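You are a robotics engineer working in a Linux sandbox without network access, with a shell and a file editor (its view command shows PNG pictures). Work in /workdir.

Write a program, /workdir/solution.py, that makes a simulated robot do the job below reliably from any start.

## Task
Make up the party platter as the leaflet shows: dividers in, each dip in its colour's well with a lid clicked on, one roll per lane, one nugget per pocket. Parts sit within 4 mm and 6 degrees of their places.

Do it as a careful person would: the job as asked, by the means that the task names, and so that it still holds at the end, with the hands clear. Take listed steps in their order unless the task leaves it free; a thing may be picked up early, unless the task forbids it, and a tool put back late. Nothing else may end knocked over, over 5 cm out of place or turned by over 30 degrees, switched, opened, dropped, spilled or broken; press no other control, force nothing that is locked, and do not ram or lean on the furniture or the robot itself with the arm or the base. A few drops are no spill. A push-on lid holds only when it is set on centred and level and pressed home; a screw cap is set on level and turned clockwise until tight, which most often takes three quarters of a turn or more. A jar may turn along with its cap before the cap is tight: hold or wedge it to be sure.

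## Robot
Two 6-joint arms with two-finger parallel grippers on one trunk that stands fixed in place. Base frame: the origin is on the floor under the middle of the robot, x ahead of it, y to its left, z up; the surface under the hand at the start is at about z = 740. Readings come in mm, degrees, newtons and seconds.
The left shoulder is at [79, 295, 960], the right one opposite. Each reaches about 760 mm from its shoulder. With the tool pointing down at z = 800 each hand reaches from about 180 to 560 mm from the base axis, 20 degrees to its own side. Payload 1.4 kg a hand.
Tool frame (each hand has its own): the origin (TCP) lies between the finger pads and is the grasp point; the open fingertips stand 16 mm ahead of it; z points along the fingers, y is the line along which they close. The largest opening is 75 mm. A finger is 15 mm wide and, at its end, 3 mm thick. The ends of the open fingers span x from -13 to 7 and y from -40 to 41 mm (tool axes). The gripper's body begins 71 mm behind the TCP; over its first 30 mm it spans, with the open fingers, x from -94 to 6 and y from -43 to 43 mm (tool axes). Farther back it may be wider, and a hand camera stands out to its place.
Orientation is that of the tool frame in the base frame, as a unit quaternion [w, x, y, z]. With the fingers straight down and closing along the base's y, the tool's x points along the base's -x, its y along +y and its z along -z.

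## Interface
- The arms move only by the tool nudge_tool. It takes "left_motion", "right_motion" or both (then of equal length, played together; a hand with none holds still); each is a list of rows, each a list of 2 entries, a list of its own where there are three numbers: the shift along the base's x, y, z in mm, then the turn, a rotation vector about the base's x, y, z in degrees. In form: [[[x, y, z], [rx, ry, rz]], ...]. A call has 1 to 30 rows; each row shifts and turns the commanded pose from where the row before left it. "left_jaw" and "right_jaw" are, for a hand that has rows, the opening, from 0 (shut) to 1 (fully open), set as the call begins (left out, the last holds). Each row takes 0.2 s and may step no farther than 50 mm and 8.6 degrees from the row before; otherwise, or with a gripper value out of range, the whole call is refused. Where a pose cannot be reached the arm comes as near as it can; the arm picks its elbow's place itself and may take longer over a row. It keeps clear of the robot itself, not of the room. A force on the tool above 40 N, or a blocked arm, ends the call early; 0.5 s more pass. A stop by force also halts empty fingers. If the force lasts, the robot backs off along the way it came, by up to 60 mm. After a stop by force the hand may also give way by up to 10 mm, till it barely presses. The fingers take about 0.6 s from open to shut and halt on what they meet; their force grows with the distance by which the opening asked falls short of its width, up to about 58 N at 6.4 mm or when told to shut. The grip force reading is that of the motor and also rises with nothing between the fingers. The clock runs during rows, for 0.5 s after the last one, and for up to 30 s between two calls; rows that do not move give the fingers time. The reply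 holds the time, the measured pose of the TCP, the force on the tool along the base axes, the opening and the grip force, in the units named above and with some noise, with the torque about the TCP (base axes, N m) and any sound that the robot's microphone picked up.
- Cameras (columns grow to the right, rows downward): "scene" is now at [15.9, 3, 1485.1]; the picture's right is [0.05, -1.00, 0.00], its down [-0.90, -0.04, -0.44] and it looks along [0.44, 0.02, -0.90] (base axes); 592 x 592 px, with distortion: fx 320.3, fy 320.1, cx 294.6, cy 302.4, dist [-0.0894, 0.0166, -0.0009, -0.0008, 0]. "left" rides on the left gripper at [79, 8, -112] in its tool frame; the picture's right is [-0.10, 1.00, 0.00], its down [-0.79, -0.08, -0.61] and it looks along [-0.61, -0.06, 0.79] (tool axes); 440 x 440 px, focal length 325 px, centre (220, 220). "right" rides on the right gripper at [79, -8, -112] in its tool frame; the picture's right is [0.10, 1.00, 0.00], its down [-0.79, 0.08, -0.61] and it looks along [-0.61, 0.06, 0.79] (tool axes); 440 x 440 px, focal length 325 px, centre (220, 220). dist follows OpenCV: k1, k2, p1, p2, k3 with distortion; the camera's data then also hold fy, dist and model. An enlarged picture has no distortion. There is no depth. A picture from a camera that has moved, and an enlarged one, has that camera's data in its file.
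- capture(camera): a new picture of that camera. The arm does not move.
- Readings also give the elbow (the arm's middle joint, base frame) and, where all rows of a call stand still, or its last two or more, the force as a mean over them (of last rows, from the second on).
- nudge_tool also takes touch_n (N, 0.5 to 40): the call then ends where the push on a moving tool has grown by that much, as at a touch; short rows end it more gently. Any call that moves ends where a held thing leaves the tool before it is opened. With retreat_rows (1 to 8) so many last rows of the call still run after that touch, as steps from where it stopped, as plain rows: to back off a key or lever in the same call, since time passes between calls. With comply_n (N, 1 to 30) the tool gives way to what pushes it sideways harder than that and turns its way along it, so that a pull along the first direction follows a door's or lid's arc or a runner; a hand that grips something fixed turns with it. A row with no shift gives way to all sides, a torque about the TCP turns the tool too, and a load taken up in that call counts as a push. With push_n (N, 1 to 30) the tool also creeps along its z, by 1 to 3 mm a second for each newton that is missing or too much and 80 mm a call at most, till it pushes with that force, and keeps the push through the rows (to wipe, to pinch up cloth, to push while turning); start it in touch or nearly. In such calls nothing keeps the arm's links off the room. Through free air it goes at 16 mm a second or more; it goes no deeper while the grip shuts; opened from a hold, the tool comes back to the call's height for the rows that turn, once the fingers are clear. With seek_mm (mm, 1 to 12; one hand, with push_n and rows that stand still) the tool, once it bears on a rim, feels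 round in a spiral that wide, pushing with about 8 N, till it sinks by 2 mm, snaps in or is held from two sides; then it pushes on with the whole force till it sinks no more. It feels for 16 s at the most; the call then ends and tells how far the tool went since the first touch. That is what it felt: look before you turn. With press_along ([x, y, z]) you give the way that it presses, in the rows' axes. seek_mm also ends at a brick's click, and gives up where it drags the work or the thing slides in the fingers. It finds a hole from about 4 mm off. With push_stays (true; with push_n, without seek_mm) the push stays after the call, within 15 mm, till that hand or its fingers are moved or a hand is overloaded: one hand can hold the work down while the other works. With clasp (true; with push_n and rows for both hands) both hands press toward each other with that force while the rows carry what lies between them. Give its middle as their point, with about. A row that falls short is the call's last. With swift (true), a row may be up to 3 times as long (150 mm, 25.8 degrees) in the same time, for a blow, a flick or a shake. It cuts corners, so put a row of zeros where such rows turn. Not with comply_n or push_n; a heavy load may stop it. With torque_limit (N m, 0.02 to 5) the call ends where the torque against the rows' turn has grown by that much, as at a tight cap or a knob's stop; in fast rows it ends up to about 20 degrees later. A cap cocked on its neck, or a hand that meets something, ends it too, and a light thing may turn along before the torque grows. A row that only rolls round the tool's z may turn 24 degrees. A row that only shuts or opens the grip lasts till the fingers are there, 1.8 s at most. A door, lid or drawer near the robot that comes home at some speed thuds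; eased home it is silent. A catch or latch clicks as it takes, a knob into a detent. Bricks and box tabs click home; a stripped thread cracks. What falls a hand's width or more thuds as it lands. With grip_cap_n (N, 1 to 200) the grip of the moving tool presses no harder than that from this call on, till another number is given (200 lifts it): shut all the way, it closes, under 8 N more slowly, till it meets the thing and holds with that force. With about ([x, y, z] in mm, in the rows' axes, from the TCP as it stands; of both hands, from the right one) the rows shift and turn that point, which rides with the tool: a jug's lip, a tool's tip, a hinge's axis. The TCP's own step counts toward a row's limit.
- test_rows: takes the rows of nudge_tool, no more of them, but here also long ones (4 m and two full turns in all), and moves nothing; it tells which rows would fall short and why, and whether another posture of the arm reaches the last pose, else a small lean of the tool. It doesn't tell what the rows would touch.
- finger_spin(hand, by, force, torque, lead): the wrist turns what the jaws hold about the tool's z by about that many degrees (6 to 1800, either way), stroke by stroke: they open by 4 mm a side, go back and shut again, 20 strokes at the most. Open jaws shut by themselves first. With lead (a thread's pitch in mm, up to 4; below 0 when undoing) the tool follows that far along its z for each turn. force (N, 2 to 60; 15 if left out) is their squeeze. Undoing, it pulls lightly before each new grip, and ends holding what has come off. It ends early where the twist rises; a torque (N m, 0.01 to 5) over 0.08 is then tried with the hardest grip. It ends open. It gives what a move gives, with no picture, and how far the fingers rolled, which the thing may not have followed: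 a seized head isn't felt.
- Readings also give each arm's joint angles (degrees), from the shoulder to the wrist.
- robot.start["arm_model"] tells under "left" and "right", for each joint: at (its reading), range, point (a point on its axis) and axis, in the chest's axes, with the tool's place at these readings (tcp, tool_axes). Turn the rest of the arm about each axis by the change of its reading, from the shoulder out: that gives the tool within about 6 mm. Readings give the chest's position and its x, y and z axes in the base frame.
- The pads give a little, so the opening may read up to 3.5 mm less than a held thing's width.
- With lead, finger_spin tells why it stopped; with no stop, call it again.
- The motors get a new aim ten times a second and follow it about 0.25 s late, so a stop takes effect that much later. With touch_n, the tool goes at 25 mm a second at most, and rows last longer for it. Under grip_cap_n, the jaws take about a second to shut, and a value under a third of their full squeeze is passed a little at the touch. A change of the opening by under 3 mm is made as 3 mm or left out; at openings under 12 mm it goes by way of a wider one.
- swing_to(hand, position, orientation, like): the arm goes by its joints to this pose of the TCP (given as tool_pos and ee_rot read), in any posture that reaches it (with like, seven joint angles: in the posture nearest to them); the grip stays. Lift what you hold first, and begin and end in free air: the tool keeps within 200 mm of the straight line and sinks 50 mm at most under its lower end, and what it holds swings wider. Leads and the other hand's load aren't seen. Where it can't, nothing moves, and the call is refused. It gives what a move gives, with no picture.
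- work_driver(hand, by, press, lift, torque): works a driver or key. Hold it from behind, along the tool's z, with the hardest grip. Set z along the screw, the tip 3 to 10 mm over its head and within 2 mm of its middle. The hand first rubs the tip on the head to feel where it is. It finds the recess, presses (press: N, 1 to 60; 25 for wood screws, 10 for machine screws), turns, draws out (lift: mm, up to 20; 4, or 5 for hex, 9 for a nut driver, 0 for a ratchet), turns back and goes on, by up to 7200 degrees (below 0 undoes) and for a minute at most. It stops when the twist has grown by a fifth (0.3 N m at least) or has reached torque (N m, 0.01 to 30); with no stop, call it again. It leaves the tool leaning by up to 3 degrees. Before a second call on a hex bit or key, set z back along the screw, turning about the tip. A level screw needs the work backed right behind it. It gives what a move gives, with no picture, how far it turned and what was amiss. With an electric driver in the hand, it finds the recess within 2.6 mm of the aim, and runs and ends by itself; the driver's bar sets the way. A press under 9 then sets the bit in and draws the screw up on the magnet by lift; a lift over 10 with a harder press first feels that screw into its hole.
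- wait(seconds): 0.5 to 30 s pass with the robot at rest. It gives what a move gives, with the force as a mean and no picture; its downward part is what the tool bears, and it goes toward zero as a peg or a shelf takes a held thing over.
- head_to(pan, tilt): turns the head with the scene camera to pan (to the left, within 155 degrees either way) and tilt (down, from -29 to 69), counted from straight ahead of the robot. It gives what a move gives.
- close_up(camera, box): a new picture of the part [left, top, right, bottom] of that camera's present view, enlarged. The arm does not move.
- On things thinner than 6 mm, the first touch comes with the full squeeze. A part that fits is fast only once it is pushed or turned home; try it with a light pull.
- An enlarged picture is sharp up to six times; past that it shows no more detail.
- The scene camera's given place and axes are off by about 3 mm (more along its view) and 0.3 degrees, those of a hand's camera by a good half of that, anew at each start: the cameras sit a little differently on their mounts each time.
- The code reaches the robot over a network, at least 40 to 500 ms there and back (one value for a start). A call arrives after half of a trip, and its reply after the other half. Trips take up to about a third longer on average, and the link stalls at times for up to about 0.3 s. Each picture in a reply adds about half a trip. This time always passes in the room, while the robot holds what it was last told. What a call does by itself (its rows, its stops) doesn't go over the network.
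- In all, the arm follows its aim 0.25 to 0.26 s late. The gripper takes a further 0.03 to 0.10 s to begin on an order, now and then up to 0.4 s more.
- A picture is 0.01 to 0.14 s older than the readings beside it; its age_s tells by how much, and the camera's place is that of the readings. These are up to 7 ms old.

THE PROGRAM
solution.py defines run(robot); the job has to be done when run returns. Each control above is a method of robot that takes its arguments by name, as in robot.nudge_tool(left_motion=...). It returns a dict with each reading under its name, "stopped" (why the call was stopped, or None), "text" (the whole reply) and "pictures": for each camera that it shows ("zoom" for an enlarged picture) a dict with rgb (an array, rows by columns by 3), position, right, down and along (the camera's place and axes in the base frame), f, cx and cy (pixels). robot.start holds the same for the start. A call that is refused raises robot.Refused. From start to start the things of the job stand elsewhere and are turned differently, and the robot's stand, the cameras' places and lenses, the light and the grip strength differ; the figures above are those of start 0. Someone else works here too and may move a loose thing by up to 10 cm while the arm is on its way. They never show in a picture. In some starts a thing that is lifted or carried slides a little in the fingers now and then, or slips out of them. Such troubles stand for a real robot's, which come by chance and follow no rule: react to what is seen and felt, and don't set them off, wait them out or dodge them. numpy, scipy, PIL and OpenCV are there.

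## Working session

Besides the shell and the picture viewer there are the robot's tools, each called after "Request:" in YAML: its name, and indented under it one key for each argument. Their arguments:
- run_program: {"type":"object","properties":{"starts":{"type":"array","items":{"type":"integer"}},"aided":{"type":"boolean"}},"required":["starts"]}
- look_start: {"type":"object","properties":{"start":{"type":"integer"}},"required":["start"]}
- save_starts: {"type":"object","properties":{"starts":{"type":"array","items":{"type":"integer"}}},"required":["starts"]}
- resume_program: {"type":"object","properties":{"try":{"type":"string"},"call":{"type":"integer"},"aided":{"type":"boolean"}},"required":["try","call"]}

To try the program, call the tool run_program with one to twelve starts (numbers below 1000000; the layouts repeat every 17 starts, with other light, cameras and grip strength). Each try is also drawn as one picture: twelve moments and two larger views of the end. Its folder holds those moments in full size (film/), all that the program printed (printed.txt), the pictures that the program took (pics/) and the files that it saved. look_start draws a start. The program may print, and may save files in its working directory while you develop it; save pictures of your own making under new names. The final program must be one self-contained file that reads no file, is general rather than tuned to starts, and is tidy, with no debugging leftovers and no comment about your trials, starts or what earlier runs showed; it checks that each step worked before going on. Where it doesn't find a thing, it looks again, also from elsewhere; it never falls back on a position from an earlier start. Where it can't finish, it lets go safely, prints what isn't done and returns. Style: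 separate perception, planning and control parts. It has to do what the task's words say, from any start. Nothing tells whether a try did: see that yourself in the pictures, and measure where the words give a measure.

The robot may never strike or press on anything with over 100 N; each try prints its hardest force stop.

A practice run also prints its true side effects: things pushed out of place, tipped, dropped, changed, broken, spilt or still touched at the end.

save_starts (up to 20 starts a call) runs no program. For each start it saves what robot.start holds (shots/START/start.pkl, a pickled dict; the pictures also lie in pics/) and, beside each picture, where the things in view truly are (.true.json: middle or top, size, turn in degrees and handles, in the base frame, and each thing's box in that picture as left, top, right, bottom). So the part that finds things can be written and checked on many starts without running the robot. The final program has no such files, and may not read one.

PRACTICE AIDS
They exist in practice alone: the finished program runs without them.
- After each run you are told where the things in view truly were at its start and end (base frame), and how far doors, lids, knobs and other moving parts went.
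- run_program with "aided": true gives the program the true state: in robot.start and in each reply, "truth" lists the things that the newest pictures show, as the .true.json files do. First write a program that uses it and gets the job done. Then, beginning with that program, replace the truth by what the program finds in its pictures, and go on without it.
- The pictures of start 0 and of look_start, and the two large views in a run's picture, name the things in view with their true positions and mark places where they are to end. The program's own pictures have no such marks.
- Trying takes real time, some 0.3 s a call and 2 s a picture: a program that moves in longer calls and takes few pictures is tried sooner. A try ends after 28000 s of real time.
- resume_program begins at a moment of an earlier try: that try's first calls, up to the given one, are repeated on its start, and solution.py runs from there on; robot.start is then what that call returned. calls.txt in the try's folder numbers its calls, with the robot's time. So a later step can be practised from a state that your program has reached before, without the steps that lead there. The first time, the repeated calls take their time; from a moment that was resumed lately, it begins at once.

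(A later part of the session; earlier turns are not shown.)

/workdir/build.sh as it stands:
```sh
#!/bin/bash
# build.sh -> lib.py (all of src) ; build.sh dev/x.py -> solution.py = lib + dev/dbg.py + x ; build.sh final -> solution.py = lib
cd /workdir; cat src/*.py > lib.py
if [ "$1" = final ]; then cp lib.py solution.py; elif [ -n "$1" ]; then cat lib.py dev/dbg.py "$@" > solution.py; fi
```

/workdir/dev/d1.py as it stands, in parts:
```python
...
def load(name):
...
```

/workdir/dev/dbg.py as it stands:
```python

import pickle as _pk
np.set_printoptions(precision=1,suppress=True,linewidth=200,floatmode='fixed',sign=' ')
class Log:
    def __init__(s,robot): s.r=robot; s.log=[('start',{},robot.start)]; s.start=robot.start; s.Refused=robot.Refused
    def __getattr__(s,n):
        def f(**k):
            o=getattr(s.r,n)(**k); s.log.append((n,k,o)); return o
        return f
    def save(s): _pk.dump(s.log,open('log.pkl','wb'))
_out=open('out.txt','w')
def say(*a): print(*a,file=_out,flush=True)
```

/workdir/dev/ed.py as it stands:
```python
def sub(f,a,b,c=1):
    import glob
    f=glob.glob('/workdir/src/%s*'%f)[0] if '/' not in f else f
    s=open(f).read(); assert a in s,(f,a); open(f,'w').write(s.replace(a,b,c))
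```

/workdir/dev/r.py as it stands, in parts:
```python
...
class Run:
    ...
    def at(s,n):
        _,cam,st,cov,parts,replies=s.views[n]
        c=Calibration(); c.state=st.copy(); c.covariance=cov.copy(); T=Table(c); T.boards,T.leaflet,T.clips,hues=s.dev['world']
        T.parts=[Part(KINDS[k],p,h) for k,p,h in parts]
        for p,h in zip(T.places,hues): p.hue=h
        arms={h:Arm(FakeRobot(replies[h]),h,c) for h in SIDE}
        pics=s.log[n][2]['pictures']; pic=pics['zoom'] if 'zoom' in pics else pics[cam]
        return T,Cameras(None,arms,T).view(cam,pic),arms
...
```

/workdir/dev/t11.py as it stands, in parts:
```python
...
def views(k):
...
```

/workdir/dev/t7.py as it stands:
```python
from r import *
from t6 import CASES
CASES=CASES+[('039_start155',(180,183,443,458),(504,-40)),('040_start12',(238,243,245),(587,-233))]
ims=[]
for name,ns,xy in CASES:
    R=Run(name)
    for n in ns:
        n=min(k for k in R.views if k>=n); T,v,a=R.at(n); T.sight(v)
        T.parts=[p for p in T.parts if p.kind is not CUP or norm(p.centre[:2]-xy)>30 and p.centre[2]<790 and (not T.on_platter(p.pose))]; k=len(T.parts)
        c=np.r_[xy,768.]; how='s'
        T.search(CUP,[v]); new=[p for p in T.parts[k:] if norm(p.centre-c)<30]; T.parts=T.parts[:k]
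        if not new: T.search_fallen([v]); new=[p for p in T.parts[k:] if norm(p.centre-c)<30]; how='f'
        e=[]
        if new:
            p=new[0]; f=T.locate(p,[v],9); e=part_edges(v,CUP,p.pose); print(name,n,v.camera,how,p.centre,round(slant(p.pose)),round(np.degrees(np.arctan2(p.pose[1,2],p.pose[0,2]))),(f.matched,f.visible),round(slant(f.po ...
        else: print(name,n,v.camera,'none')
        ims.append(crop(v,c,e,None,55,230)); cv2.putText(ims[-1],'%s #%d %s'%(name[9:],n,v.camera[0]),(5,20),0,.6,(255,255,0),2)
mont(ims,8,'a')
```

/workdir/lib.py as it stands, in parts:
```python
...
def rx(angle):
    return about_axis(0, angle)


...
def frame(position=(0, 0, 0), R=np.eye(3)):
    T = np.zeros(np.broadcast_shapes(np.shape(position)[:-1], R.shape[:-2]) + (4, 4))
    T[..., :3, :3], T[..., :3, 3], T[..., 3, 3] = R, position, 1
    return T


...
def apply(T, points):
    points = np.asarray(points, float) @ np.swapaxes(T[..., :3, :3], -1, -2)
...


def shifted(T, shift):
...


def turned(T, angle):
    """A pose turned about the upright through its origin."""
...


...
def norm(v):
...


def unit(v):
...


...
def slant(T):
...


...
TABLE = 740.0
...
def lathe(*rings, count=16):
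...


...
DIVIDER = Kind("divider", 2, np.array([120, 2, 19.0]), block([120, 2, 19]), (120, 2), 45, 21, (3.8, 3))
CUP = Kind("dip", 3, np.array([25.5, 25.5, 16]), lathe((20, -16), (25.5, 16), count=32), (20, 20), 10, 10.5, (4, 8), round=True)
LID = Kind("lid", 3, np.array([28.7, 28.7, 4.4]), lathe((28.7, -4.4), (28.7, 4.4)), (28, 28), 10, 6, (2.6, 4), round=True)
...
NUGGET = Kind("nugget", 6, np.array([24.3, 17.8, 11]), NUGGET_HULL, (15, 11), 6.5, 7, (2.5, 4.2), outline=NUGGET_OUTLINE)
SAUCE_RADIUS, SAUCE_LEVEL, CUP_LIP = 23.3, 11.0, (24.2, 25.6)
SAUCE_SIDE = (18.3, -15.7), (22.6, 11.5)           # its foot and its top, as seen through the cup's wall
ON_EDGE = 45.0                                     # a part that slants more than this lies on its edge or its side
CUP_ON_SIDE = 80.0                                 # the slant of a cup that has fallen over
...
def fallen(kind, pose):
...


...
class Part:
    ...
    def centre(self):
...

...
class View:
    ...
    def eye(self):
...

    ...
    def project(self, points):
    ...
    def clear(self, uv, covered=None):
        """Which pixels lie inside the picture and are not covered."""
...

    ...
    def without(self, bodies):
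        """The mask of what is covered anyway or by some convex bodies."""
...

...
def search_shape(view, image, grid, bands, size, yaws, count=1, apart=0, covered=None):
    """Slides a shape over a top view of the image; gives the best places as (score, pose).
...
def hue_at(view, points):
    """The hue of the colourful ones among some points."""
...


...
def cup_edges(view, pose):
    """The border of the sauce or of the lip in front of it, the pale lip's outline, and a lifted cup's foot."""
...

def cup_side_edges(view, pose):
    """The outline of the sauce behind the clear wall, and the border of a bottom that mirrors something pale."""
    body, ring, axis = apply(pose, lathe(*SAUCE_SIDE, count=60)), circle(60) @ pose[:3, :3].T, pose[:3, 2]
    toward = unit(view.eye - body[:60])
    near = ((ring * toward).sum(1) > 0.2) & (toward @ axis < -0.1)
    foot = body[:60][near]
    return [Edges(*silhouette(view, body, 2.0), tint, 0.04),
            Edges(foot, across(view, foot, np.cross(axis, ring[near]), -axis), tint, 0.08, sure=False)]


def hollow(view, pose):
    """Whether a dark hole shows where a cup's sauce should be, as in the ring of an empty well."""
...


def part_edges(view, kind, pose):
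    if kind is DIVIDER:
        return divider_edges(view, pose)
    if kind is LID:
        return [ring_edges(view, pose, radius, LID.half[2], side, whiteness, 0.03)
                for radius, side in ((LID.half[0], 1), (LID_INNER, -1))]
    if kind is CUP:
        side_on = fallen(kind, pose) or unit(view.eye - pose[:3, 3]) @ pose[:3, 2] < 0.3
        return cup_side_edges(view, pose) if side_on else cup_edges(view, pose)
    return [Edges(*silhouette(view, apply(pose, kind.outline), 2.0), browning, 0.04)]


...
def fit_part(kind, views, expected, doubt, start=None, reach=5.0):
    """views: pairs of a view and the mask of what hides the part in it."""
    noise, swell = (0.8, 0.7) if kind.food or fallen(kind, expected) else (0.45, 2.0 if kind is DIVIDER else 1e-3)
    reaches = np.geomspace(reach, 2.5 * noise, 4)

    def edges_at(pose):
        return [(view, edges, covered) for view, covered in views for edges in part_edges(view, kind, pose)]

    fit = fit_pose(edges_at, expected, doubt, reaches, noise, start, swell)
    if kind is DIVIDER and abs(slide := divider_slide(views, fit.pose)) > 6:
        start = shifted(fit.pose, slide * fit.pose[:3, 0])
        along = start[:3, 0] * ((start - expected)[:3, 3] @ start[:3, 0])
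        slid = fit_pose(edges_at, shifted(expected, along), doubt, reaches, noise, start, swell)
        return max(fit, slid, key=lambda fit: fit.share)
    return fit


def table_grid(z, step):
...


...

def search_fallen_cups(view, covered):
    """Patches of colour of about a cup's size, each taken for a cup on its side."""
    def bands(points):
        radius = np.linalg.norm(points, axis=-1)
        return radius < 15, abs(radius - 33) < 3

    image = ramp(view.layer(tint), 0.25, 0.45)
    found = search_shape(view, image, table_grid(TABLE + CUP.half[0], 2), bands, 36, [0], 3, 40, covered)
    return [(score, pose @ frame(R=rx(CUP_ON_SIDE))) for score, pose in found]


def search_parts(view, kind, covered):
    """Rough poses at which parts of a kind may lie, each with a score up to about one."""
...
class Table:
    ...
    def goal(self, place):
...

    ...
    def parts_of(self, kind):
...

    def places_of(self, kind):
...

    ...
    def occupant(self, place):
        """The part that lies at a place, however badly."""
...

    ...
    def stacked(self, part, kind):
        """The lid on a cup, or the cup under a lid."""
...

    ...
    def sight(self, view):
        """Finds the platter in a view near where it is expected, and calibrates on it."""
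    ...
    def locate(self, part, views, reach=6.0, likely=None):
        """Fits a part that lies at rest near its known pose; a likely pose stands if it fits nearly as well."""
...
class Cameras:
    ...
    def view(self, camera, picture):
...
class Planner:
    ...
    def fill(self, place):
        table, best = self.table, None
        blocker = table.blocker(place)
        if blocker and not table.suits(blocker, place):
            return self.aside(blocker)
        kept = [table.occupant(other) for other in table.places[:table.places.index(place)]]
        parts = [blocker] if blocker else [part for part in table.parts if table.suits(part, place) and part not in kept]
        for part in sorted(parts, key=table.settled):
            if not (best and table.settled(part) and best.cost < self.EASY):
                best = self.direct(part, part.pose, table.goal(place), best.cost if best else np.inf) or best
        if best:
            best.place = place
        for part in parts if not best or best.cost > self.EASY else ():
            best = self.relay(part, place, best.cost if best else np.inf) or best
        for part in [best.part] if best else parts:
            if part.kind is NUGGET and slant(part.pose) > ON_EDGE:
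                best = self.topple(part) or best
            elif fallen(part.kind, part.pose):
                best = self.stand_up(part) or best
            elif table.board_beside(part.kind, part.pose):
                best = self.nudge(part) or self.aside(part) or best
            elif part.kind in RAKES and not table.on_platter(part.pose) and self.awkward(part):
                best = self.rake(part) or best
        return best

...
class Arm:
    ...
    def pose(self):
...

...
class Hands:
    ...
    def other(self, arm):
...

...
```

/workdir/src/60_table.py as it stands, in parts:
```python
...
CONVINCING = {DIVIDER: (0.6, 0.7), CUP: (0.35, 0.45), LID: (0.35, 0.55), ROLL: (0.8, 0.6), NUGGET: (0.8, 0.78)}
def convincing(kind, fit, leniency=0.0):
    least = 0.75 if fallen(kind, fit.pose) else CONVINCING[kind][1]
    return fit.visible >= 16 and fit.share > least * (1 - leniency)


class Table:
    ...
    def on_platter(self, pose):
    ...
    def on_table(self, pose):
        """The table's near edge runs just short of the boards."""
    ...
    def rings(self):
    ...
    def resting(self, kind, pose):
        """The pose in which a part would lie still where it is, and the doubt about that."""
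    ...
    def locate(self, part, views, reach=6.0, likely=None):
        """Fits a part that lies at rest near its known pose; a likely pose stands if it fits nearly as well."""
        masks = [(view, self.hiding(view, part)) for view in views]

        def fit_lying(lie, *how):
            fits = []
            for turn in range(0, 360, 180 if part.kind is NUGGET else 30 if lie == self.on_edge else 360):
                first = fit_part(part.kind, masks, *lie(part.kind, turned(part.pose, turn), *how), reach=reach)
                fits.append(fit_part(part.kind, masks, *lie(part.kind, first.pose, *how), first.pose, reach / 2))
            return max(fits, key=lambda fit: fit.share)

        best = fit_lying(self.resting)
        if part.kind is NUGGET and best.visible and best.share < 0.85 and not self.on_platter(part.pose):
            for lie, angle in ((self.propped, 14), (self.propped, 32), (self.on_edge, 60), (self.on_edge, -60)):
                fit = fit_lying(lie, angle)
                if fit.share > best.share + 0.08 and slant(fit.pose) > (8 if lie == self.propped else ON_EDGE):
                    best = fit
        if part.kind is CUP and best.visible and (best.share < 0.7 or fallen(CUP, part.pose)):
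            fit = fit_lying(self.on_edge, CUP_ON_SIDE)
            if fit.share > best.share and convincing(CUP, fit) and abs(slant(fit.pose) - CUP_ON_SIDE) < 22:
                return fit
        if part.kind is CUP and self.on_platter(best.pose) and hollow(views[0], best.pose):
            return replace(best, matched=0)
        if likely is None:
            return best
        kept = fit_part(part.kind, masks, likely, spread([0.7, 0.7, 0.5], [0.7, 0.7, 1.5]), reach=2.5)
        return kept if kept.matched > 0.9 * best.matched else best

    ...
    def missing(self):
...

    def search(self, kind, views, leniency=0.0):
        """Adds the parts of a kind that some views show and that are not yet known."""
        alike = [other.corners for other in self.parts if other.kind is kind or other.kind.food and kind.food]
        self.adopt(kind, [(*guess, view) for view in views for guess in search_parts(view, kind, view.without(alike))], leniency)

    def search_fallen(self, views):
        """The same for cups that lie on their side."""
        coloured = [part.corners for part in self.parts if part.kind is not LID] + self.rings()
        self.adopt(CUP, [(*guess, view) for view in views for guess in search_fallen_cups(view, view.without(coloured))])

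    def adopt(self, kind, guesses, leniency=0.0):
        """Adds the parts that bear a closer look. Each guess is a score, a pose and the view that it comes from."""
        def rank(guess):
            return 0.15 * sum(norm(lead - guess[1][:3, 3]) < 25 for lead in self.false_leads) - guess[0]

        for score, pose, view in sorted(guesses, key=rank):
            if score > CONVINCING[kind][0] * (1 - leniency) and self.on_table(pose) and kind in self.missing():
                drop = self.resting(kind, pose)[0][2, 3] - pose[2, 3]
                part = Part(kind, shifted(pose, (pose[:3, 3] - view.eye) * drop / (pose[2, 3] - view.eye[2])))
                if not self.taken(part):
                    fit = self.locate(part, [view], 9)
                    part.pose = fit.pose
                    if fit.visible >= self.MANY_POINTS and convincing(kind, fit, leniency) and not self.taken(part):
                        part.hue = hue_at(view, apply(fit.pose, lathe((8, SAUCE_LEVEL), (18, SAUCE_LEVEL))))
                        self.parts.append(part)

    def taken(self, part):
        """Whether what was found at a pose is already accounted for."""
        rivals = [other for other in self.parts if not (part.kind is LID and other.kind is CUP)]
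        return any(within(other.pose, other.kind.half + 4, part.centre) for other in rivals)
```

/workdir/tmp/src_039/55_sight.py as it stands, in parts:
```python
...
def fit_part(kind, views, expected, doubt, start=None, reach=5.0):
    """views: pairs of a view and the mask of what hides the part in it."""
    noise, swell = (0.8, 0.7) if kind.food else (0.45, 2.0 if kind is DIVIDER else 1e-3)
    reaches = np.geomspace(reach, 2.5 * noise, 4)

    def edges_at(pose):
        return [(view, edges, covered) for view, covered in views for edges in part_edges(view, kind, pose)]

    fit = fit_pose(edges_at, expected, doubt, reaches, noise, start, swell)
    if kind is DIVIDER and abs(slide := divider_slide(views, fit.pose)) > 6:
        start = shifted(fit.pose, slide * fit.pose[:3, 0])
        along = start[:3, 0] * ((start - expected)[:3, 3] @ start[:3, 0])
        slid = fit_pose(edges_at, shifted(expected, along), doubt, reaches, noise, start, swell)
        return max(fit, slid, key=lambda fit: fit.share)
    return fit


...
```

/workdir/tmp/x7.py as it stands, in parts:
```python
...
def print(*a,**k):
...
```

```bash
cd /workdir && python3 - <<'E'
import sys; sys.path[:0]=['dev']
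from ed import *
sub('30','''SAUCE_SIDE = (18.3, -15.7), (22.6, 11.5)           # its foot and its top, as seen through the cup's wall
''','''SAUCE = replace(CUP, outline=lathe((18.3, -15.7), (22.6, 11.5), count=60))     # as it shows through a cup's wall
''')
sub('55','''def cup_side_edges(view, pose):
    """The outline of the sauce behind the clear wall, and the border of a bottom that mirrors something pale."""
    body, ring, axis = apply(pose, lathe(*SAUCE_SIDE, count=60)),''','''def sauce_edges(view, pose):
    """The outline of the sauce behind a cup's clear wall, and the border of a bottom that mirrors something pale."""
    body, ring, axis = apply(pose, SAUCE.outline),''')
sub('55','''    if kind is CUP:
        side_on = fallen(kind, pose) or unit(view.eye - pose[:3, 3]) @ pose[:3, 2] < 0.3
        return cup_side_edges(view, pose) if side_on else cup_edges(view, pose)
''','''    if kind is CUP and unit(view.eye - pose[:3, 3]) @ pose[:3, 2] > 0.3:
        return cup_edges(view, pose)
    if kind in (CUP, SAUCE):
        return sauce_edges(view, pose)
''')
sub('55','''(0.8, 0.7) if kind.food or fallen(kind, expected) else''','''(0.8, 0.7) if kind.food else''')
s=open('src/60_table.py').read()
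a=s.index('        def fit_lying(lie, *how):'); b=s.index('        if likely is None:')
s=s[:a]+'''        def fit_lying(lie, *how, shape=part.kind):
            fits = []
            for turn in range(0, 360, 180 if shape is NUGGET else 30 if lie == self.on_edge else 360):
                first = fit_part(shape, masks, *lie(part.kind, turned(part.pose, turn), *how), reach=reach)
                fits.append(fit_part(shape, masks, *lie(part.kind, first.pose, *how), first.pose, reach / 2))
            return max(fits, key=lambda fit: fit.share)

        best = fit_lying(self.resting)
        if part.kind is NUGGET and best.visible and best.share < 0.85 and not self.on_platter(part.pose):
            for lie, angle in ((self.propped, 14), (self.propped, 32), (self.on_edge, 60), (self.on_edge, -60)):
                fit = fit_lying(lie, angle)
                if fit.share > best.share + 0.08 and slant(fit.pose) > (8 if lie == self.propped else ON_EDGE):
                    best = fit
        if part.kind is CUP and best.visible and (best.share < 0.7 or fallen(CUP, part.pose)):
            standing, fit = fit_lying(self.resting, shape=SAUCE), fit_lying(self.on_edge, CUP_ON_SIDE, shape=SAUCE)
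            rival = max(best.share, standing.share * (slant(standing.pose) < 30), 0.6)
            if fit.share > rival and abs(slant(fit.pose) - CUP_ON_SIDE) < 22:
                return fit
        if part.kind is CUP and self.on_platter(best.pose) and hollow(views[0], best.pose):
            return replace(best, matched=0)
'''+s[b:]
open('src/60_table.py','w').write(s)
sub('60','''least = 0.75 if''','''least = 0.7 if''')
E
./build.sh; cd dev; sed -i 's/e=part_edges(v,CUP,p.pose)/e=part_edges(v,SAUCE,p.pose)/' t7.py; python3 t7.py
```

```text
040_start155 313 scene s [419.4 -96.2 765.2] 10 -35 (64, 112) 11
040_start155 317 right s [412.8 -96.8 765.4] 11 -52 (65, 106) 11
040_start155 319 right s [418.2 -95.4 766.6] 17 -53 (78, 111) 17
040_start155 321 right s [409.5 -98.7 766.3] 15 -55 (64, 108) 15
040_start155 323 right s [418.6 -96.8 769.6] 17 -44 (85, 103) 17
040_start155 200 scene s [ 491.0 -176.5  770.5] 80 -27 (73, 74) 80
040_start155 265 right s [ 491.7 -174.8  770.7] 77 -28 (69, 70) 80
040_start155 269 right s [ 491.6 -175.0  771.1] 80 -28 (73, 94) 80
040_start9 290 scene s [391.2 -94.3 768.7] 69 138 (72, 75) 69
040_start9 321 scene s [391.1 -94.2 768.7] 69 138 (73, 75) 69
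040_start9 324 scene s [391.1 -94.2 768.7] 69 138 (73, 75) 69
040_start15 135 scene f [ 450.1 -162.8  768.6] 84 -79 (67, 69) 84
040_start15 251 right f [ 451.3 -160.2  768.9] 69 -87 (70, 80) 67
040_start15 253 right f [ 451.2 -160.2  768.8] 65 -90 (73, 73) 65
040_start3 280 scene s [ 449.2 -271.8  762.6] 76 -124 (71, 71) 76
040_start3 302 right f [ 447.6 -262.6  764.3] 76 -124 (78, 78) 75
040_start155 126 scene s [345.7 -38.3 765.7] 9 -80 (107, 120) 9
040_start155 152 left s [346.2 -37.2 766.5] 10 -62 (113, 118) 10
040_start155 424 scene s [315.4 -92.5 767.7] 4 -132 (71, 116) 4
040_start155 428 right s [315.3 -93.2 771.0] 7 140 (104, 105) 6
040_start155 432 left s [314.7 -93.1 769.1] 4 113 (89, 112) 4
040_start9 123 scene s [ 393.2 -141.5  765.9] 11 -73 (93, 117) 11
040_start9 158 right s [ 392.1 -142.5  766.9] 14 -66 (118, 120) 15
040_start3 179 scene s [ 293.3 -200.4  765.1] 11 -139 (91, 117) 11
040_start3 237 right s [ 294.4 -199.3  767.6] 17 -107 (120, 120) 17
039_start155 180 right f [504.1 -41.6 762.6] 79 50 (76, 87) 79
039_start155 183 scene s [505.6 -38.7 762.5] 73 54 (64, 69) 73
039_start155 443 right f [505.9 -41.1 761.9] 77 53 (65, 88) 79
039_start155 458 scene s [505.8 -40.6 762.5] 73 55 (66, 69) 73
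040_start12 238 right none
040_start12 243 right s [ 587.8 -233.8  763.2] 81 -72 (75, 76) 81
040_start12 245 right s [ 588.8 -231.0  763.0] 79 -72 (70, 74) 79
```

```bash
cd /workdir && python3 - <<'E'
import sys; sys.path[:0]=['dev']
from ed import *
sub('55','@ pose[:3, 2] > 0.3:','@ pose[:3, 2] > 0.1:')
E
./build.sh; cd dev; cat > t4.py <<'E'
from r import *
import glob
pos=[];neg=[]
for d in sorted(glob.glob('/workdir/runs/03[6789]_*'))[int(sys.argv[1])::2]:
    name=d.split('/')[-1]
    if name in('039_start155','038_start144'): continue
    try: R=Run(name)
    except Exception: continue
    ks=sorted(R.views)
    for n in ks[9:62]:
        T,v,arms=R.at(n)
        if not T.parts or sum(T.on_platter(p.pose) for p in T.parts_of(DIVIDER))<2: continue
        if not any(v.clear(v.project(p.corners)).any() for p in T.parts_of(CUP)): continue
        if v.camera=='scene' or any(T.on_platter(p.pose) for p in T.parts_of(CUP)): T.sight(v)
        for p in T.parts_of(CUP):
            if p.centre[2]>775 or T.stacked(p,LID) or not v.clear(v.project(p.corners)).any(): continue
            f=T.locate(p,[v])
            if f.visible>=16: pos.append((name,n,v.camera,*p.centre[:2].round(),f.share,f.visible,slant(f.pose),T.on_platter(p.pose)))
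        for w in T.places_of(CUP) if n%3==0 else ():
            if not T.occupant(w):
                p=Part(CUP,shifted(T.goal(w),np.r_[np.random.randn(2)*8,0])); f=T.locate(p,[v],9)
                if f.visible>=30: neg.append((name,n,v.camera,*p.centre[:2].round(),f.share,f.visible,slant(f.pose),1))
pickle.dump((pos,neg),open('/workdir/tmp/cups%s.pkl'%sys.argv[1],'wb'))
E
time (OMP_NUM_THREADS=1 timeout 560 python3 t4.py 0 & OMP_NUM_THREADS=1 timeout 560 python3 t4.py 1; wait); cat > t5.py <<'E'
from r import *
np.set_printoptions(precision=2)
P=[pickle.load(open('/workdir/tmp/cups%d.pkl'%k,'rb')) for k in (0,1)]
pos=P[0][0]+P[1][0]; neg=P[0][1]+P[1][1]
print(len(pos),sum(l[-1] for l in pos),len(neg))
print('hollow pos'); [print(l[:3],np.array(l[3:],float)) for l in pos if l[5]==0 and l[-1]][:0]
print('flipped'); [print(l[:3],np.array(l[3:],float)) for l in pos if l[7]>45]
print('neg kept',sum(l[5]>.3 for l in neg)); [print(l[:3],np.array(l[3:],float)) for l in neg if l[5]>.45]
E
python3 t5.py | head -90
```

```text
560 281 83
hollow pos
('038_start99', 192, 'right') [ 352.00  107.00    0.00  110.00    2.03    1.00]
('038_start99', 202, 'right') [ 351.00  107.00    0.00  104.00    1.91    1.00]
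('039_start146', 183, 'right') [ 450.00   35.00    0.00   84.00    4.28    1.00]
flipped
('038_start86', 93, 'left') [ 343.00 -240.00    0.65   26.00   82.63    0.00]
('038_start86', 104, 'left') [ 565.00 -241.00    1.00   36.00   91.72    0.00]
('038_start86', 104, 'left') [ 343.00 -240.00    0.68   28.00   78.79    0.00]
('038_start86', 118, 'left') [ 343.00 -240.00    0.71   21.00   84.42    0.00]
('038_start86', 207, 'right') [409.00 -15.00   0.68  80.00  62.34   1.00]
('038_start86', 217, 'right') [409.00 -15.00   0.77  81.00  61.71   1.00]
('038_start89', 86, 'left') [ 397.00 -232.00    1.00   38.00   63.68    0.00]
('038_start89', 108, 'scene') [ 328.00 -223.00    0.72   76.00   63.53    0.00]
('038_start89', 110, 'right') [ 327.00 -224.00    0.84   31.00   78.61    0.00]
('038_start89', 125, 'scene') [ 325.00 -221.00    0.72   76.00   62.37    0.00]
('038_start89', 190, 'right') [ 317.00   20.00    0.72   80.00   68.11    1.00]
('038_start89', 218, 'right') [ 317.00   20.00    0.82   74.00   60.19    1.00]
('038_start89', 227, 'right') [ 317.00   20.00    0.79   82.00   61.24    1.00]
('038_start91', 114, 'left') [ 411.00 -203.00    1.00   24.00   79.77    0.00]
('038_start91', 140, 'right') [ 315.00 -211.00    0.79   33.00   64.64    0.00]
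('038_start91', 140, 'right') [ 410.00 -203.00    1.00   20.00   83.52    0.00]
('038_start91', 165, 'right') [ 425.00   39.00    0.67   73.00   75.42    1.00]
('038_start91', 170, 'left') [ 426.00   38.00    0.73   77.00   64.69    1.00]
('038_start95', 92, 'left') [ 284.00 -190.00    0.65   46.00   71.55    0.00]
('038_start95', 208, 'right') [ 450.00   34.00    0.94   32.00   76.27    1.00]
('038_start99', 105, 'left') [ 535.00 -192.00    0.87   75.00   77.70    0.00]
('038_start99', 126, 'scene') [ 353.00 -154.00    0.68   76.00   58.27    0.00]
('038_start99', 222, 'right') [ 352.00  107.00    0.97   36.00   90.56    1.00]
('039_start153', 86, 'left') [ 428.00 -240.00    0.89   44.00   93.29    0.00]
('039_start153', 101, 'left') [ 428.00 -240.00    0.91   68.00   96.52    0.00]
('039_start153', 108, 'scene') [ 333.00 -240.00    0.74   76.00   63.04    0.00]
('039_start153', 110, 'right') [ 428.00 -240.00    0.85   34.00   69.26    0.00]
('039_start153', 182, 'right') [427.00 -17.00   0.61  49.00  67.10   1.00]
('039_start153', 201, 'right') [349.00 -18.00   0.81  69.00  58.90   1.00]
('039_start153', 210, 'right') [349.00 -18.00   0.79  82.00  61.51   1.00]
('039_start156', 85, 'left') [ 462.00 -324.00    0.84   63.00   77.43    0.00]
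('039_start156', 106, 'left') [ 462.00 -324.00    0.84   73.00   99.64    0.00]
('039_start156', 127, 'left') [ 462.00 -324.00    0.85   72.00   73.51    0.00]
('039_start156', 147, 'scene') [ 227.00 -306.00    0.70   76.00   64.07    0.00]
('039_start156', 149, 'right') [ 355.00 -317.00    0.66   35.00   79.36    0.00]
('039_start156', 196, 'right') [365.00 -75.00   0.88  76.00  59.29   1.00]
('039_start160', 103, 'scene') [ 342.00 -289.00    0.65   77.00   61.40    0.00]
('039_start160', 191, 'right') [462.00 -53.00   0.86  80.00  60.06   1.00]
('039_start160', 202, 'right') [462.00 -53.00   0.87  79.00  63.27   1.00]
('039_start162', 95, 'left') [ 279.00 -256.00    0.68   44.00   80.17    0.00]
('039_start162', 117, 'scene') [ 279.00 -256.00    0.70   76.00   95.90    0.00]
('039_start165', 86, 'left') [ 478.00 -256.00    1.00   19.00   67.87    0.00]
('039_start165', 97, 'left') [ 478.00 -256.00    0.96   24.00   82.68    0.00]
('039_start165', 109, 'left') [ 478.00 -256.00    0.96   23.00   75.75    0.00]
('039_start165', 142, 'left') [ 478.00 -256.00    0.96   24.00   71.75    0.00]
('039_start165', 153, 'left') [ 478.00 -256.00    1.00   22.00   64.35    0.00]
('038_start85', 100, 'left') [ 428.00 -240.00    0.79   70.00   94.88    0.00]
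('038_start85', 109, 'right') [ 429.00 -240.00    0.85   34.00   65.19    0.00]
('038_start85', 185, 'right') [349.00 -16.00   0.80  80.00  67.67   1.00]
('038_start85', 195, 'right') [349.00 -16.00   0.75  80.00  68.28   1.00]
('038_start85', 216, 'right') [349.00 -16.00   0.84  68.00  62.32   1.00]
('038_start85', 225, 'right') [349.00 -16.00   0.80  70.00  60.40   1.00]
('038_start87', 137, 'scene') [ 338.00 -189.00    0.76   76.00   60.28    0.00]
('038_start87', 192, 'right') [ 350.00   33.00    0.87   76.00   59.07    1.00]
('038_start87', 235, 'right') [ 351.00   33.00    0.87   82.00   60.56    1.00]
('038_start87', 245, 'right') [ 351.00   33.00    0.83   82.00   63.55    1.00]
('038_start90', 89, 'left') [ 432.00 -189.00    0.87   61.00   62.41    0.00]
('038_start90', 100, 'left') [ 432.00 -189.00    0.89   62.00   61.10    0.00]
('038_start90', 133, 'scene') [ 432.00 -189.00    0.78   77.00   61.43    0.00]
('038_start90', 135, 'right') [ 430.00 -189.00    0.86   28.00   75.77    0.00]
('038_start90', 182, 'right') [ 342.00   49.00    0.74   76.00   58.59    1.00]
('038_start90', 196, 'right') [ 419.00   51.00    0.66   70.00   78.11    1.00]
('038_start90', 207, 'right') [ 341.00   49.00    0.65   60.00   72.31    1.00]
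('038_start90', 236, 'right') [ 342.00   48.00    0.73   82.00   62.71    1.00]
('038_start94', 115, 'scene') [ 281.00 -256.00    0.72   76.00  101.05    0.00]
('038_start94', 115, 'scene') [ 376.00 -252.00    0.72   76.00   59.80    0.00]
('038_start94', 205, 'right') [399.00 -16.00   0.86  81.00  60.23   1.00]
('038_start94', 216, 'right') [399.00 -17.00   0.81  80.00  65.16   1.00]
('038_start98', 105, 'scene') [ 385.00 -208.00    0.74   78.00   60.89    0.00]
('038_start98', 107, 'right') [ 484.00 -273.00    0.97   32.00   69.47    0.00]
('038_start98', 205, 'right') [ 415.00   21.00    0.78   78.00   60.11    1.00]
('038_start98', 224, 'right') [ 415.00   21.00    0.84   79.00   58.11    1.00]
('039_start146', 96, 'left') [ 285.00 -190.00    0.61   44.00   91.55    0.00]
('039_start146', 96, 'left') [ 518.00 -199.00    0.91   32.00   88.27    0.00]
('039_start146', 168, 'right') [ 450.00   35.00    0.72   76.00   64.71    1.00]
('039_start146', 213, 'right') [ 449.00   34.00    1.00   32.00   92.95    1.00]
('039_start146', 225, 'right') [ 449.00   34.00    1.00   35.00   90.80    1.00]
('039_start158', 110, 'scene') [ 428.00 -189.00    0.78   77.00   60.03    0.00]
('039_start158', 110, 'scene') [ 333.00 -189.00    0.74   76.00   62.07    0.00]
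('039_start158', 203, 'right') [ 341.00   49.00    0.77   74.00   58.21    1.00]
('039_start158', 212, 'right') [ 341.00   49.00    0.77   82.00   62.17    1.00]
('039_start161', 92, 'left') [ 480.00 -189.00    0.94   47.00   90.27    0.00]
('039_start161', 106, 'left') [ 480.00 -189.00    0.93   74.00   96.97    0.00]
('039_start161', 186, 'right') [ 400.00   34.00    0.79   57.00   89.90    1.00]
real	1m5.733s
user	1m59.929s
sys	0m2.067s
```

```bash
cd /workdir && python3 - <<'E'
import sys; sys.path[:0]=['dev']
from ed import *
sub('60','''        if part.kind is CUP and best.visible and (best.share < 0.7 or fallen(CUP, part.pose)):
            standing, fit = fit_lying(self.resting, shape=SAUCE), fit_lying(self.on_edge, CUP_ON_SIDE, shape=SAUCE)
            rival = max(best.share, standing.share * (slant(standing.pose) < 30), 0.6)
            if fit.share > rival and abs(slant(fit.pose) - CUP_ON_SIDE) < 22:
                return fit
        if part.kind is CUP and self.on_platter(best.pose) and hollow(views[0], best.pose):
            return replace(best, matched=0)
''','''        if fallen(part.kind, part.pose):
            standing, fit = fit_lying(self.resting, shape=SAUCE), fit_lying(self.on_edge, CUP_ON_SIDE, shape=SAUCE)
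            if fit.share > max(best.share, standing.share * (slant(standing.pose) < 30)) and fallen(CUP, fit.pose):
                return fit
''')
sub('60','least = 0.7 if','least = 0.85 if')
s=open('src/60_table.py').read()
a=s.index('    def search(self, kind, views, leniency=0.0):'); b=s.index('    def taken(self, part):')
s=s[:a]+'''    def search(self, kind, views, leniency=0.0):
        """Adds the parts of a kind that some views show and that are not yet known."""
        alike = [other.corners for other in self.parts if other.kind is kind or other.kind.food and kind.food]
        self.adopt(kind, [(*guess, view) for view in views for guess in search_parts(view, kind, view.without(alike))], leniency)

    def search_fallen(self, views):
        """The same for cups that have fallen over: any patch of colour that nothing else accounts for may be one."""
        coloured = [part.corners for part in self.parts if part.kind is not LID] + self.rings()
        self.adopt(CUP, [(*guess, view) for view in views for guess in search_patches(view, view.without(coloured))])

    def adopt(self, kind, guesses, leniency=0.0):
        """Adds the parts that bear a closer look. Each guess is a score, a pose and the view that it comes from."""
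        def rank(guess):
            return 0.15 * sum(norm(lead - guess[1][:3, 3]) < 25 for lead in self.false_leads) - guess[0]

        for score, pose, view in sorted(guesses, key=rank):
            if score > CONVINCING[kind][0] * (1 - leniency) and self.on_table(pose) and kind in self.missing():
                drop = self.resting(kind, pose)[0][2, 3] - pose[2, 3]
                part = Part(kind, shifted(pose, (pose[:3, 3] - view.eye) * drop / (pose[2, 3] - view.eye[2])))
                if not self.taken(part) and self.examine(part, view, leniency) and not self.taken(part):
                    self.parts.append(part)

    def examine(self, part, view, leniency):
        """Fits a part to a view near a guess; tells whether it is truly there."""
        fit = self.locate(part, [view], 9)
        if part.kind is CUP and fit.share < 0.56:
            lying = self.locate(Part(CUP, part.pose @ frame(R=rx(CUP_ON_SIDE))), [view], 9)
            if lying.visible > 1.5 * self.MANY_POINTS and convincing(CUP, lying, leniency / 2):
                fit = lying
        part.pose, part.hue = fit.pose, hue_at(view, apply(fit.pose, lathe((8, SAUCE_LEVEL), (18, SAUCE_LEVEL))))
        if part.kind is CUP and self.on_platter(fit.pose) and not fallen(CUP, fit.pose) and hollow(view, fit.pose):
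            return False
        return fit.visible >= self.MANY_POINTS and convincing(part.kind, fit, leniency)

'''+s[b:]
open('src/60_table.py','w').write(s)
sub('55','''def search_fallen_cups(view, covered):
    """Patches of colour of about a cup's size, each taken for a cup on its side."""
''','''def search_patches(view, covered):
    """Patches of any colour and of about a cup's size, each with a score."""
''')
sub('55','''    found = search_shape(view, image, table_grid(TABLE + CUP.half[0], 2), bands, 36, [0], 3, 40, covered)
    return [(score, pose @ frame(R=rx(CUP_ON_SIDE))) for score, pose in found]
''','''    return search_shape(view, image, table_grid(TABLE + CUP.half[0], 2), bands, 36, [0], 3, 40, covered)
''')
E
./build.sh; cd dev; python3 t7.py | awk '{print $1,$2,$3,$4,$(NF-4),$(NF-3),$(NF-2),$(NF-1),$NF}' | paste - - ; python3 - <<'E'
s=open('t4.py').read()
s=s.replace("""            f=T.locate(p,[v])
            if f.visible>=16: pos.append((name,n,v.camera,*p.centre[:2].round(),f.share,f.visible,slant(f.pose),T.on_platter(p.pose)))""","""            f=T.locate(p,[v],9); keep=T.parts; T.parts=[q for q in keep if q is not p]; q=Part(CUP,p.pose); ok=T.examine(q,v,0); T.parts=keep
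            if f.visible>=30 and f.share>.45: pos.append((name,n,v.camera,*p.centre[:2].round(),f.share*ok,f.visible,slant(q.pose),T.on_platter(p.pose)))""")
s=s.replace("""f=T.locate(p,[v],9)
                if f.visible>=30: neg.append((name,n,v.camera,*p.centre[:2].round(),f.share,f.visible,slant(f.pose),1))""","""f=T.locate(p,[v],9); ok=T.examine(p,v,.3)
                if f.visible>=30: neg.append((name,n,v.camera,*p.centre[:2].round(),1.*ok,f.share,slant(p.pose),1))""").replace(" if n%3==0 else ()","")
open('t4.py','w').write(s)
E
(OMP_NUM_THREADS=1 timeout 500 python3 t4.py 0 & OMP_NUM_THREADS=1 timeout 500 python3 t4.py 1; wait); python3 t5.py | head -60
```

```text
040_start155 313 scene s 10 -35 (64, 112) 11	040_start155 317 right s 11 -52 (65, 106) 11
040_start155 319 right s 17 -53 (78, 111) 17	040_start155 321 right s 15 -55 (64, 108) 15
040_start155 323 right s 17 -44 (85, 103) 17	040_start155 200 scene s 80 -27 (73, 74) 80
040_start155 265 right s 77 -28 (69, 70) 80	040_start155 269 right none 040_start155 269 right none 040_start155 269 right none
040_start9 290 scene s 69 138 (72, 75) 69	040_start9 321 scene s 69 138 (73, 75) 69
040_start9 324 scene s 69 138 (73, 75) 69	040_start15 135 scene f 84 -79 (67, 69) 84
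040_start15 251 right f 69 -87 (70, 80) 67	040_start15 253 right f 65 -90 (73, 73) 65
040_start3 280 scene s 76 -124 (71, 71) 76	040_start3 302 right f 76 -124 (78, 78) 75
040_start155 126 scene s 9 -80 (107, 120) 9	040_start155 152 left s 10 -62 (113, 118) 10
040_start155 424 scene s 4 -132 (71, 116) 4	040_start155 428 right s 7 140 (104, 105) 6
040_start155 432 left s 4 113 (89, 112) 4	040_start9 123 scene s 11 -73 (93, 117) 11
040_start9 158 right s 14 -66 (118, 120) 15	040_start3 179 scene s 11 -139 (91, 117) 11
040_start3 237 right s 17 -107 (120, 120) 17	039_start155 180 right f 79 50 (76, 87) 79
039_start155 183 scene s 73 54 (64, 69) 73	039_start155 443 right none 039_start155 443 right none 039_start155 443 right none
039_start155 458 scene s 73 55 (66, 69) 73	040_start12 238 right none 040_start12 238 right none 040_start12 238 right none
040_start12 243 right s 81 -72 (75, 76) 81	040_start12 245 right s 79 -72 (70, 74) 79
479 277 292
hollow pos
('038_start99', 202, 'right') [ 351.00  107.00    0.00   89.00    8.98    1.00]
('039_start146', 183, 'right') [ 450.00   35.00    0.00   82.00    4.33    1.00]
('039_start146', 193, 'right') [ 450.00   35.00    0.00   90.00    4.95    1.00]
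flipped
('038_start99', 105, 'left') [ 535.00 -192.00    0.54   74.00   78.49    0.00]
('039_start153', 101, 'left') [ 428.00 -240.00    0.48   79.00   96.19    0.00]
('038_start90', 100, 'left') [ 432.00 -189.00    0.49   90.00   61.03    0.00]
('039_start158', 88, 'left') [ 428.00 -189.00    0.47   88.00   57.47    0.00]
('039_start161', 92, 'left') [ 480.00 -189.00    0.52   79.00   91.11    0.00]
('039_start161', 106, 'left') [ 480.00 -189.00    0.47   78.00   96.71    0.00]
neg kept 128
('038_start86', 93, 'left') [403.00 -10.00   1.00   0.45  11.54   1.00]
('038_start86', 93, 'left') [334.00 -13.00   1.00   0.35  11.21   1.00]
('038_start86', 104, 'left') [402.00  -9.00   1.00   0.46  11.82   1.00]
('038_start86', 104, 'left') [334.00 -12.00   1.00   0.36  11.35   1.00]
('038_start86', 118, 'left') [409.00  -8.00   1.00   0.44   5.53   1.00]
('038_start86', 118, 'left') [331.00 -10.00   1.00   0.33   6.64   1.00]
('038_start86', 127, 'right') [323.00 -47.00   1.00   0.70  10.78   1.00]
('038_start86', 149, 'right') [ 405.00    5.00    1.00    0.35    4.93    1.00]
('038_start89', 86, 'left') [ 310.00   22.00    1.00    0.51   12.48    1.00]
('038_start89', 86, 'left') [ 243.00   18.00    1.00    0.48   10.98    1.00]
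('038_start89', 100, 'left') [ 388.00   25.00    1.00    0.43   13.52    1.00]
('038_start89', 100, 'left') [ 318.00   22.00    1.00    0.40   11.51    1.00]
('038_start89', 100, 'left') [ 239.00   19.00    1.00    0.44    9.08    1.00]
('038_start89', 141, 'right') [ 388.00   31.00    1.00    0.67    0.71    1.00]
('038_start89', 152, 'right') [ 242.00   15.00    1.00    0.50   12.14    1.00]
('038_start91', 114, 'left') [ 429.00   45.00    1.00    0.41   12.79    1.00]
('038_start91', 114, 'left') [ 342.00   48.00    1.00    0.47    9.68    1.00]
('038_start91', 114, 'left') [ 271.00   66.00    1.00    0.47   13.06    1.00]
('038_start91', 130, 'left') [ 421.00   18.00    1.00    0.34   10.06    1.00]
('038_start91', 130, 'left') [ 352.00   49.00    1.00    0.42    7.45    1.00]
('038_start91', 152, 'right') [ 343.00   42.00    1.00    0.34    1.48    1.00]
('038_start91', 211, 'right') [ 352.00   56.00    1.00    0.37    0.20    1.00]
('038_start91', 211, 'right') [ 273.00   39.00    1.00    0.33   59.90    1.00]
('038_start95', 92, 'left') [ 444.00   36.00    1.00    0.49   13.50    1.00]
('038_start95', 92, 'left') [ 367.00   38.00    1.00    0.45   12.59    1.00]
('038_start95', 106, 'left') [ 375.00   34.00    1.00    0.45    9.47    1.00]
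('038_start95', 138, 'left') [ 451.00   16.00    1.00    0.33    8.28    1.00]
('038_start99', 105, 'left') [ 433.00  117.00    1.00    0.42   11.58    1.00]
('038_start99', 105, 'left') [ 360.00  110.00    1.00    0.43   11.69    1.00]
('038_start99', 119, 'left') [ 433.00  118.00    1.00    0.37   13.33    1.00]
('038_start99', 119, 'left') [ 347.00  125.00    1.00    0.52   15.43    1.00]
('038_start99', 119, 'left') [ 273.00  104.00    1.00    0.40    8.76    1.00]
('038_start99', 151, 'left') [ 358.00  102.00    1.00    0.38    0.12    1.00]
('038_start99', 166, 'right') [ 366.00  110.00    1.00    0.37    0.97    1.00]
('039_start153', 86, 'left') [345.00 -15.00   1.00   0.44  11.32   1.00]
('039_start153', 86, 'left') [274.00 -16.00   1.00   0.40  11.52   1.00]
('039_start153', 101, 'left') [356.00  -0.00   1.00   0.55  14.95   1.00]
('039_start153', 101, 'left') [279.00 -16.00   1.00   0.45  13.73   1.00]
('039_start153', 123, 'right') [345.00 -17.00   1.00   0.32   0.38   1.00]
('039_start153', 134, 'right') [344.00 -16.00   1.00   0.33   0.42   1.00]
('039_start156', 85, 'left') [289.00 -75.00   1.00   0.44  12.51   1.00]
('039_start156', 106, 'left') [442.00 -58.00   1.00   0.45  15.30   1.00]
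('039_start156', 106, 'left') [373.00 -72.00   1.00   0.37  12.05   1.00]
('039_start156', 127, 'left') [444.00 -72.00   1.00   0.43  12.03   1.00]
('039_start156', 127, 'left') [363.00 -74.00   1.00   0.41  11.08   1.00]
('039_start156', 127, 'left') [290.00 -73.00   1.00   0.36  11.75   1.00]
('039_start156', 141, 'left') [373.00 -72.00   1.00   0.35  11.33   1.00]Exception ignored on flushing sys.stdout:
BrokenPipeError: [Errno 32] Broken pipe
```

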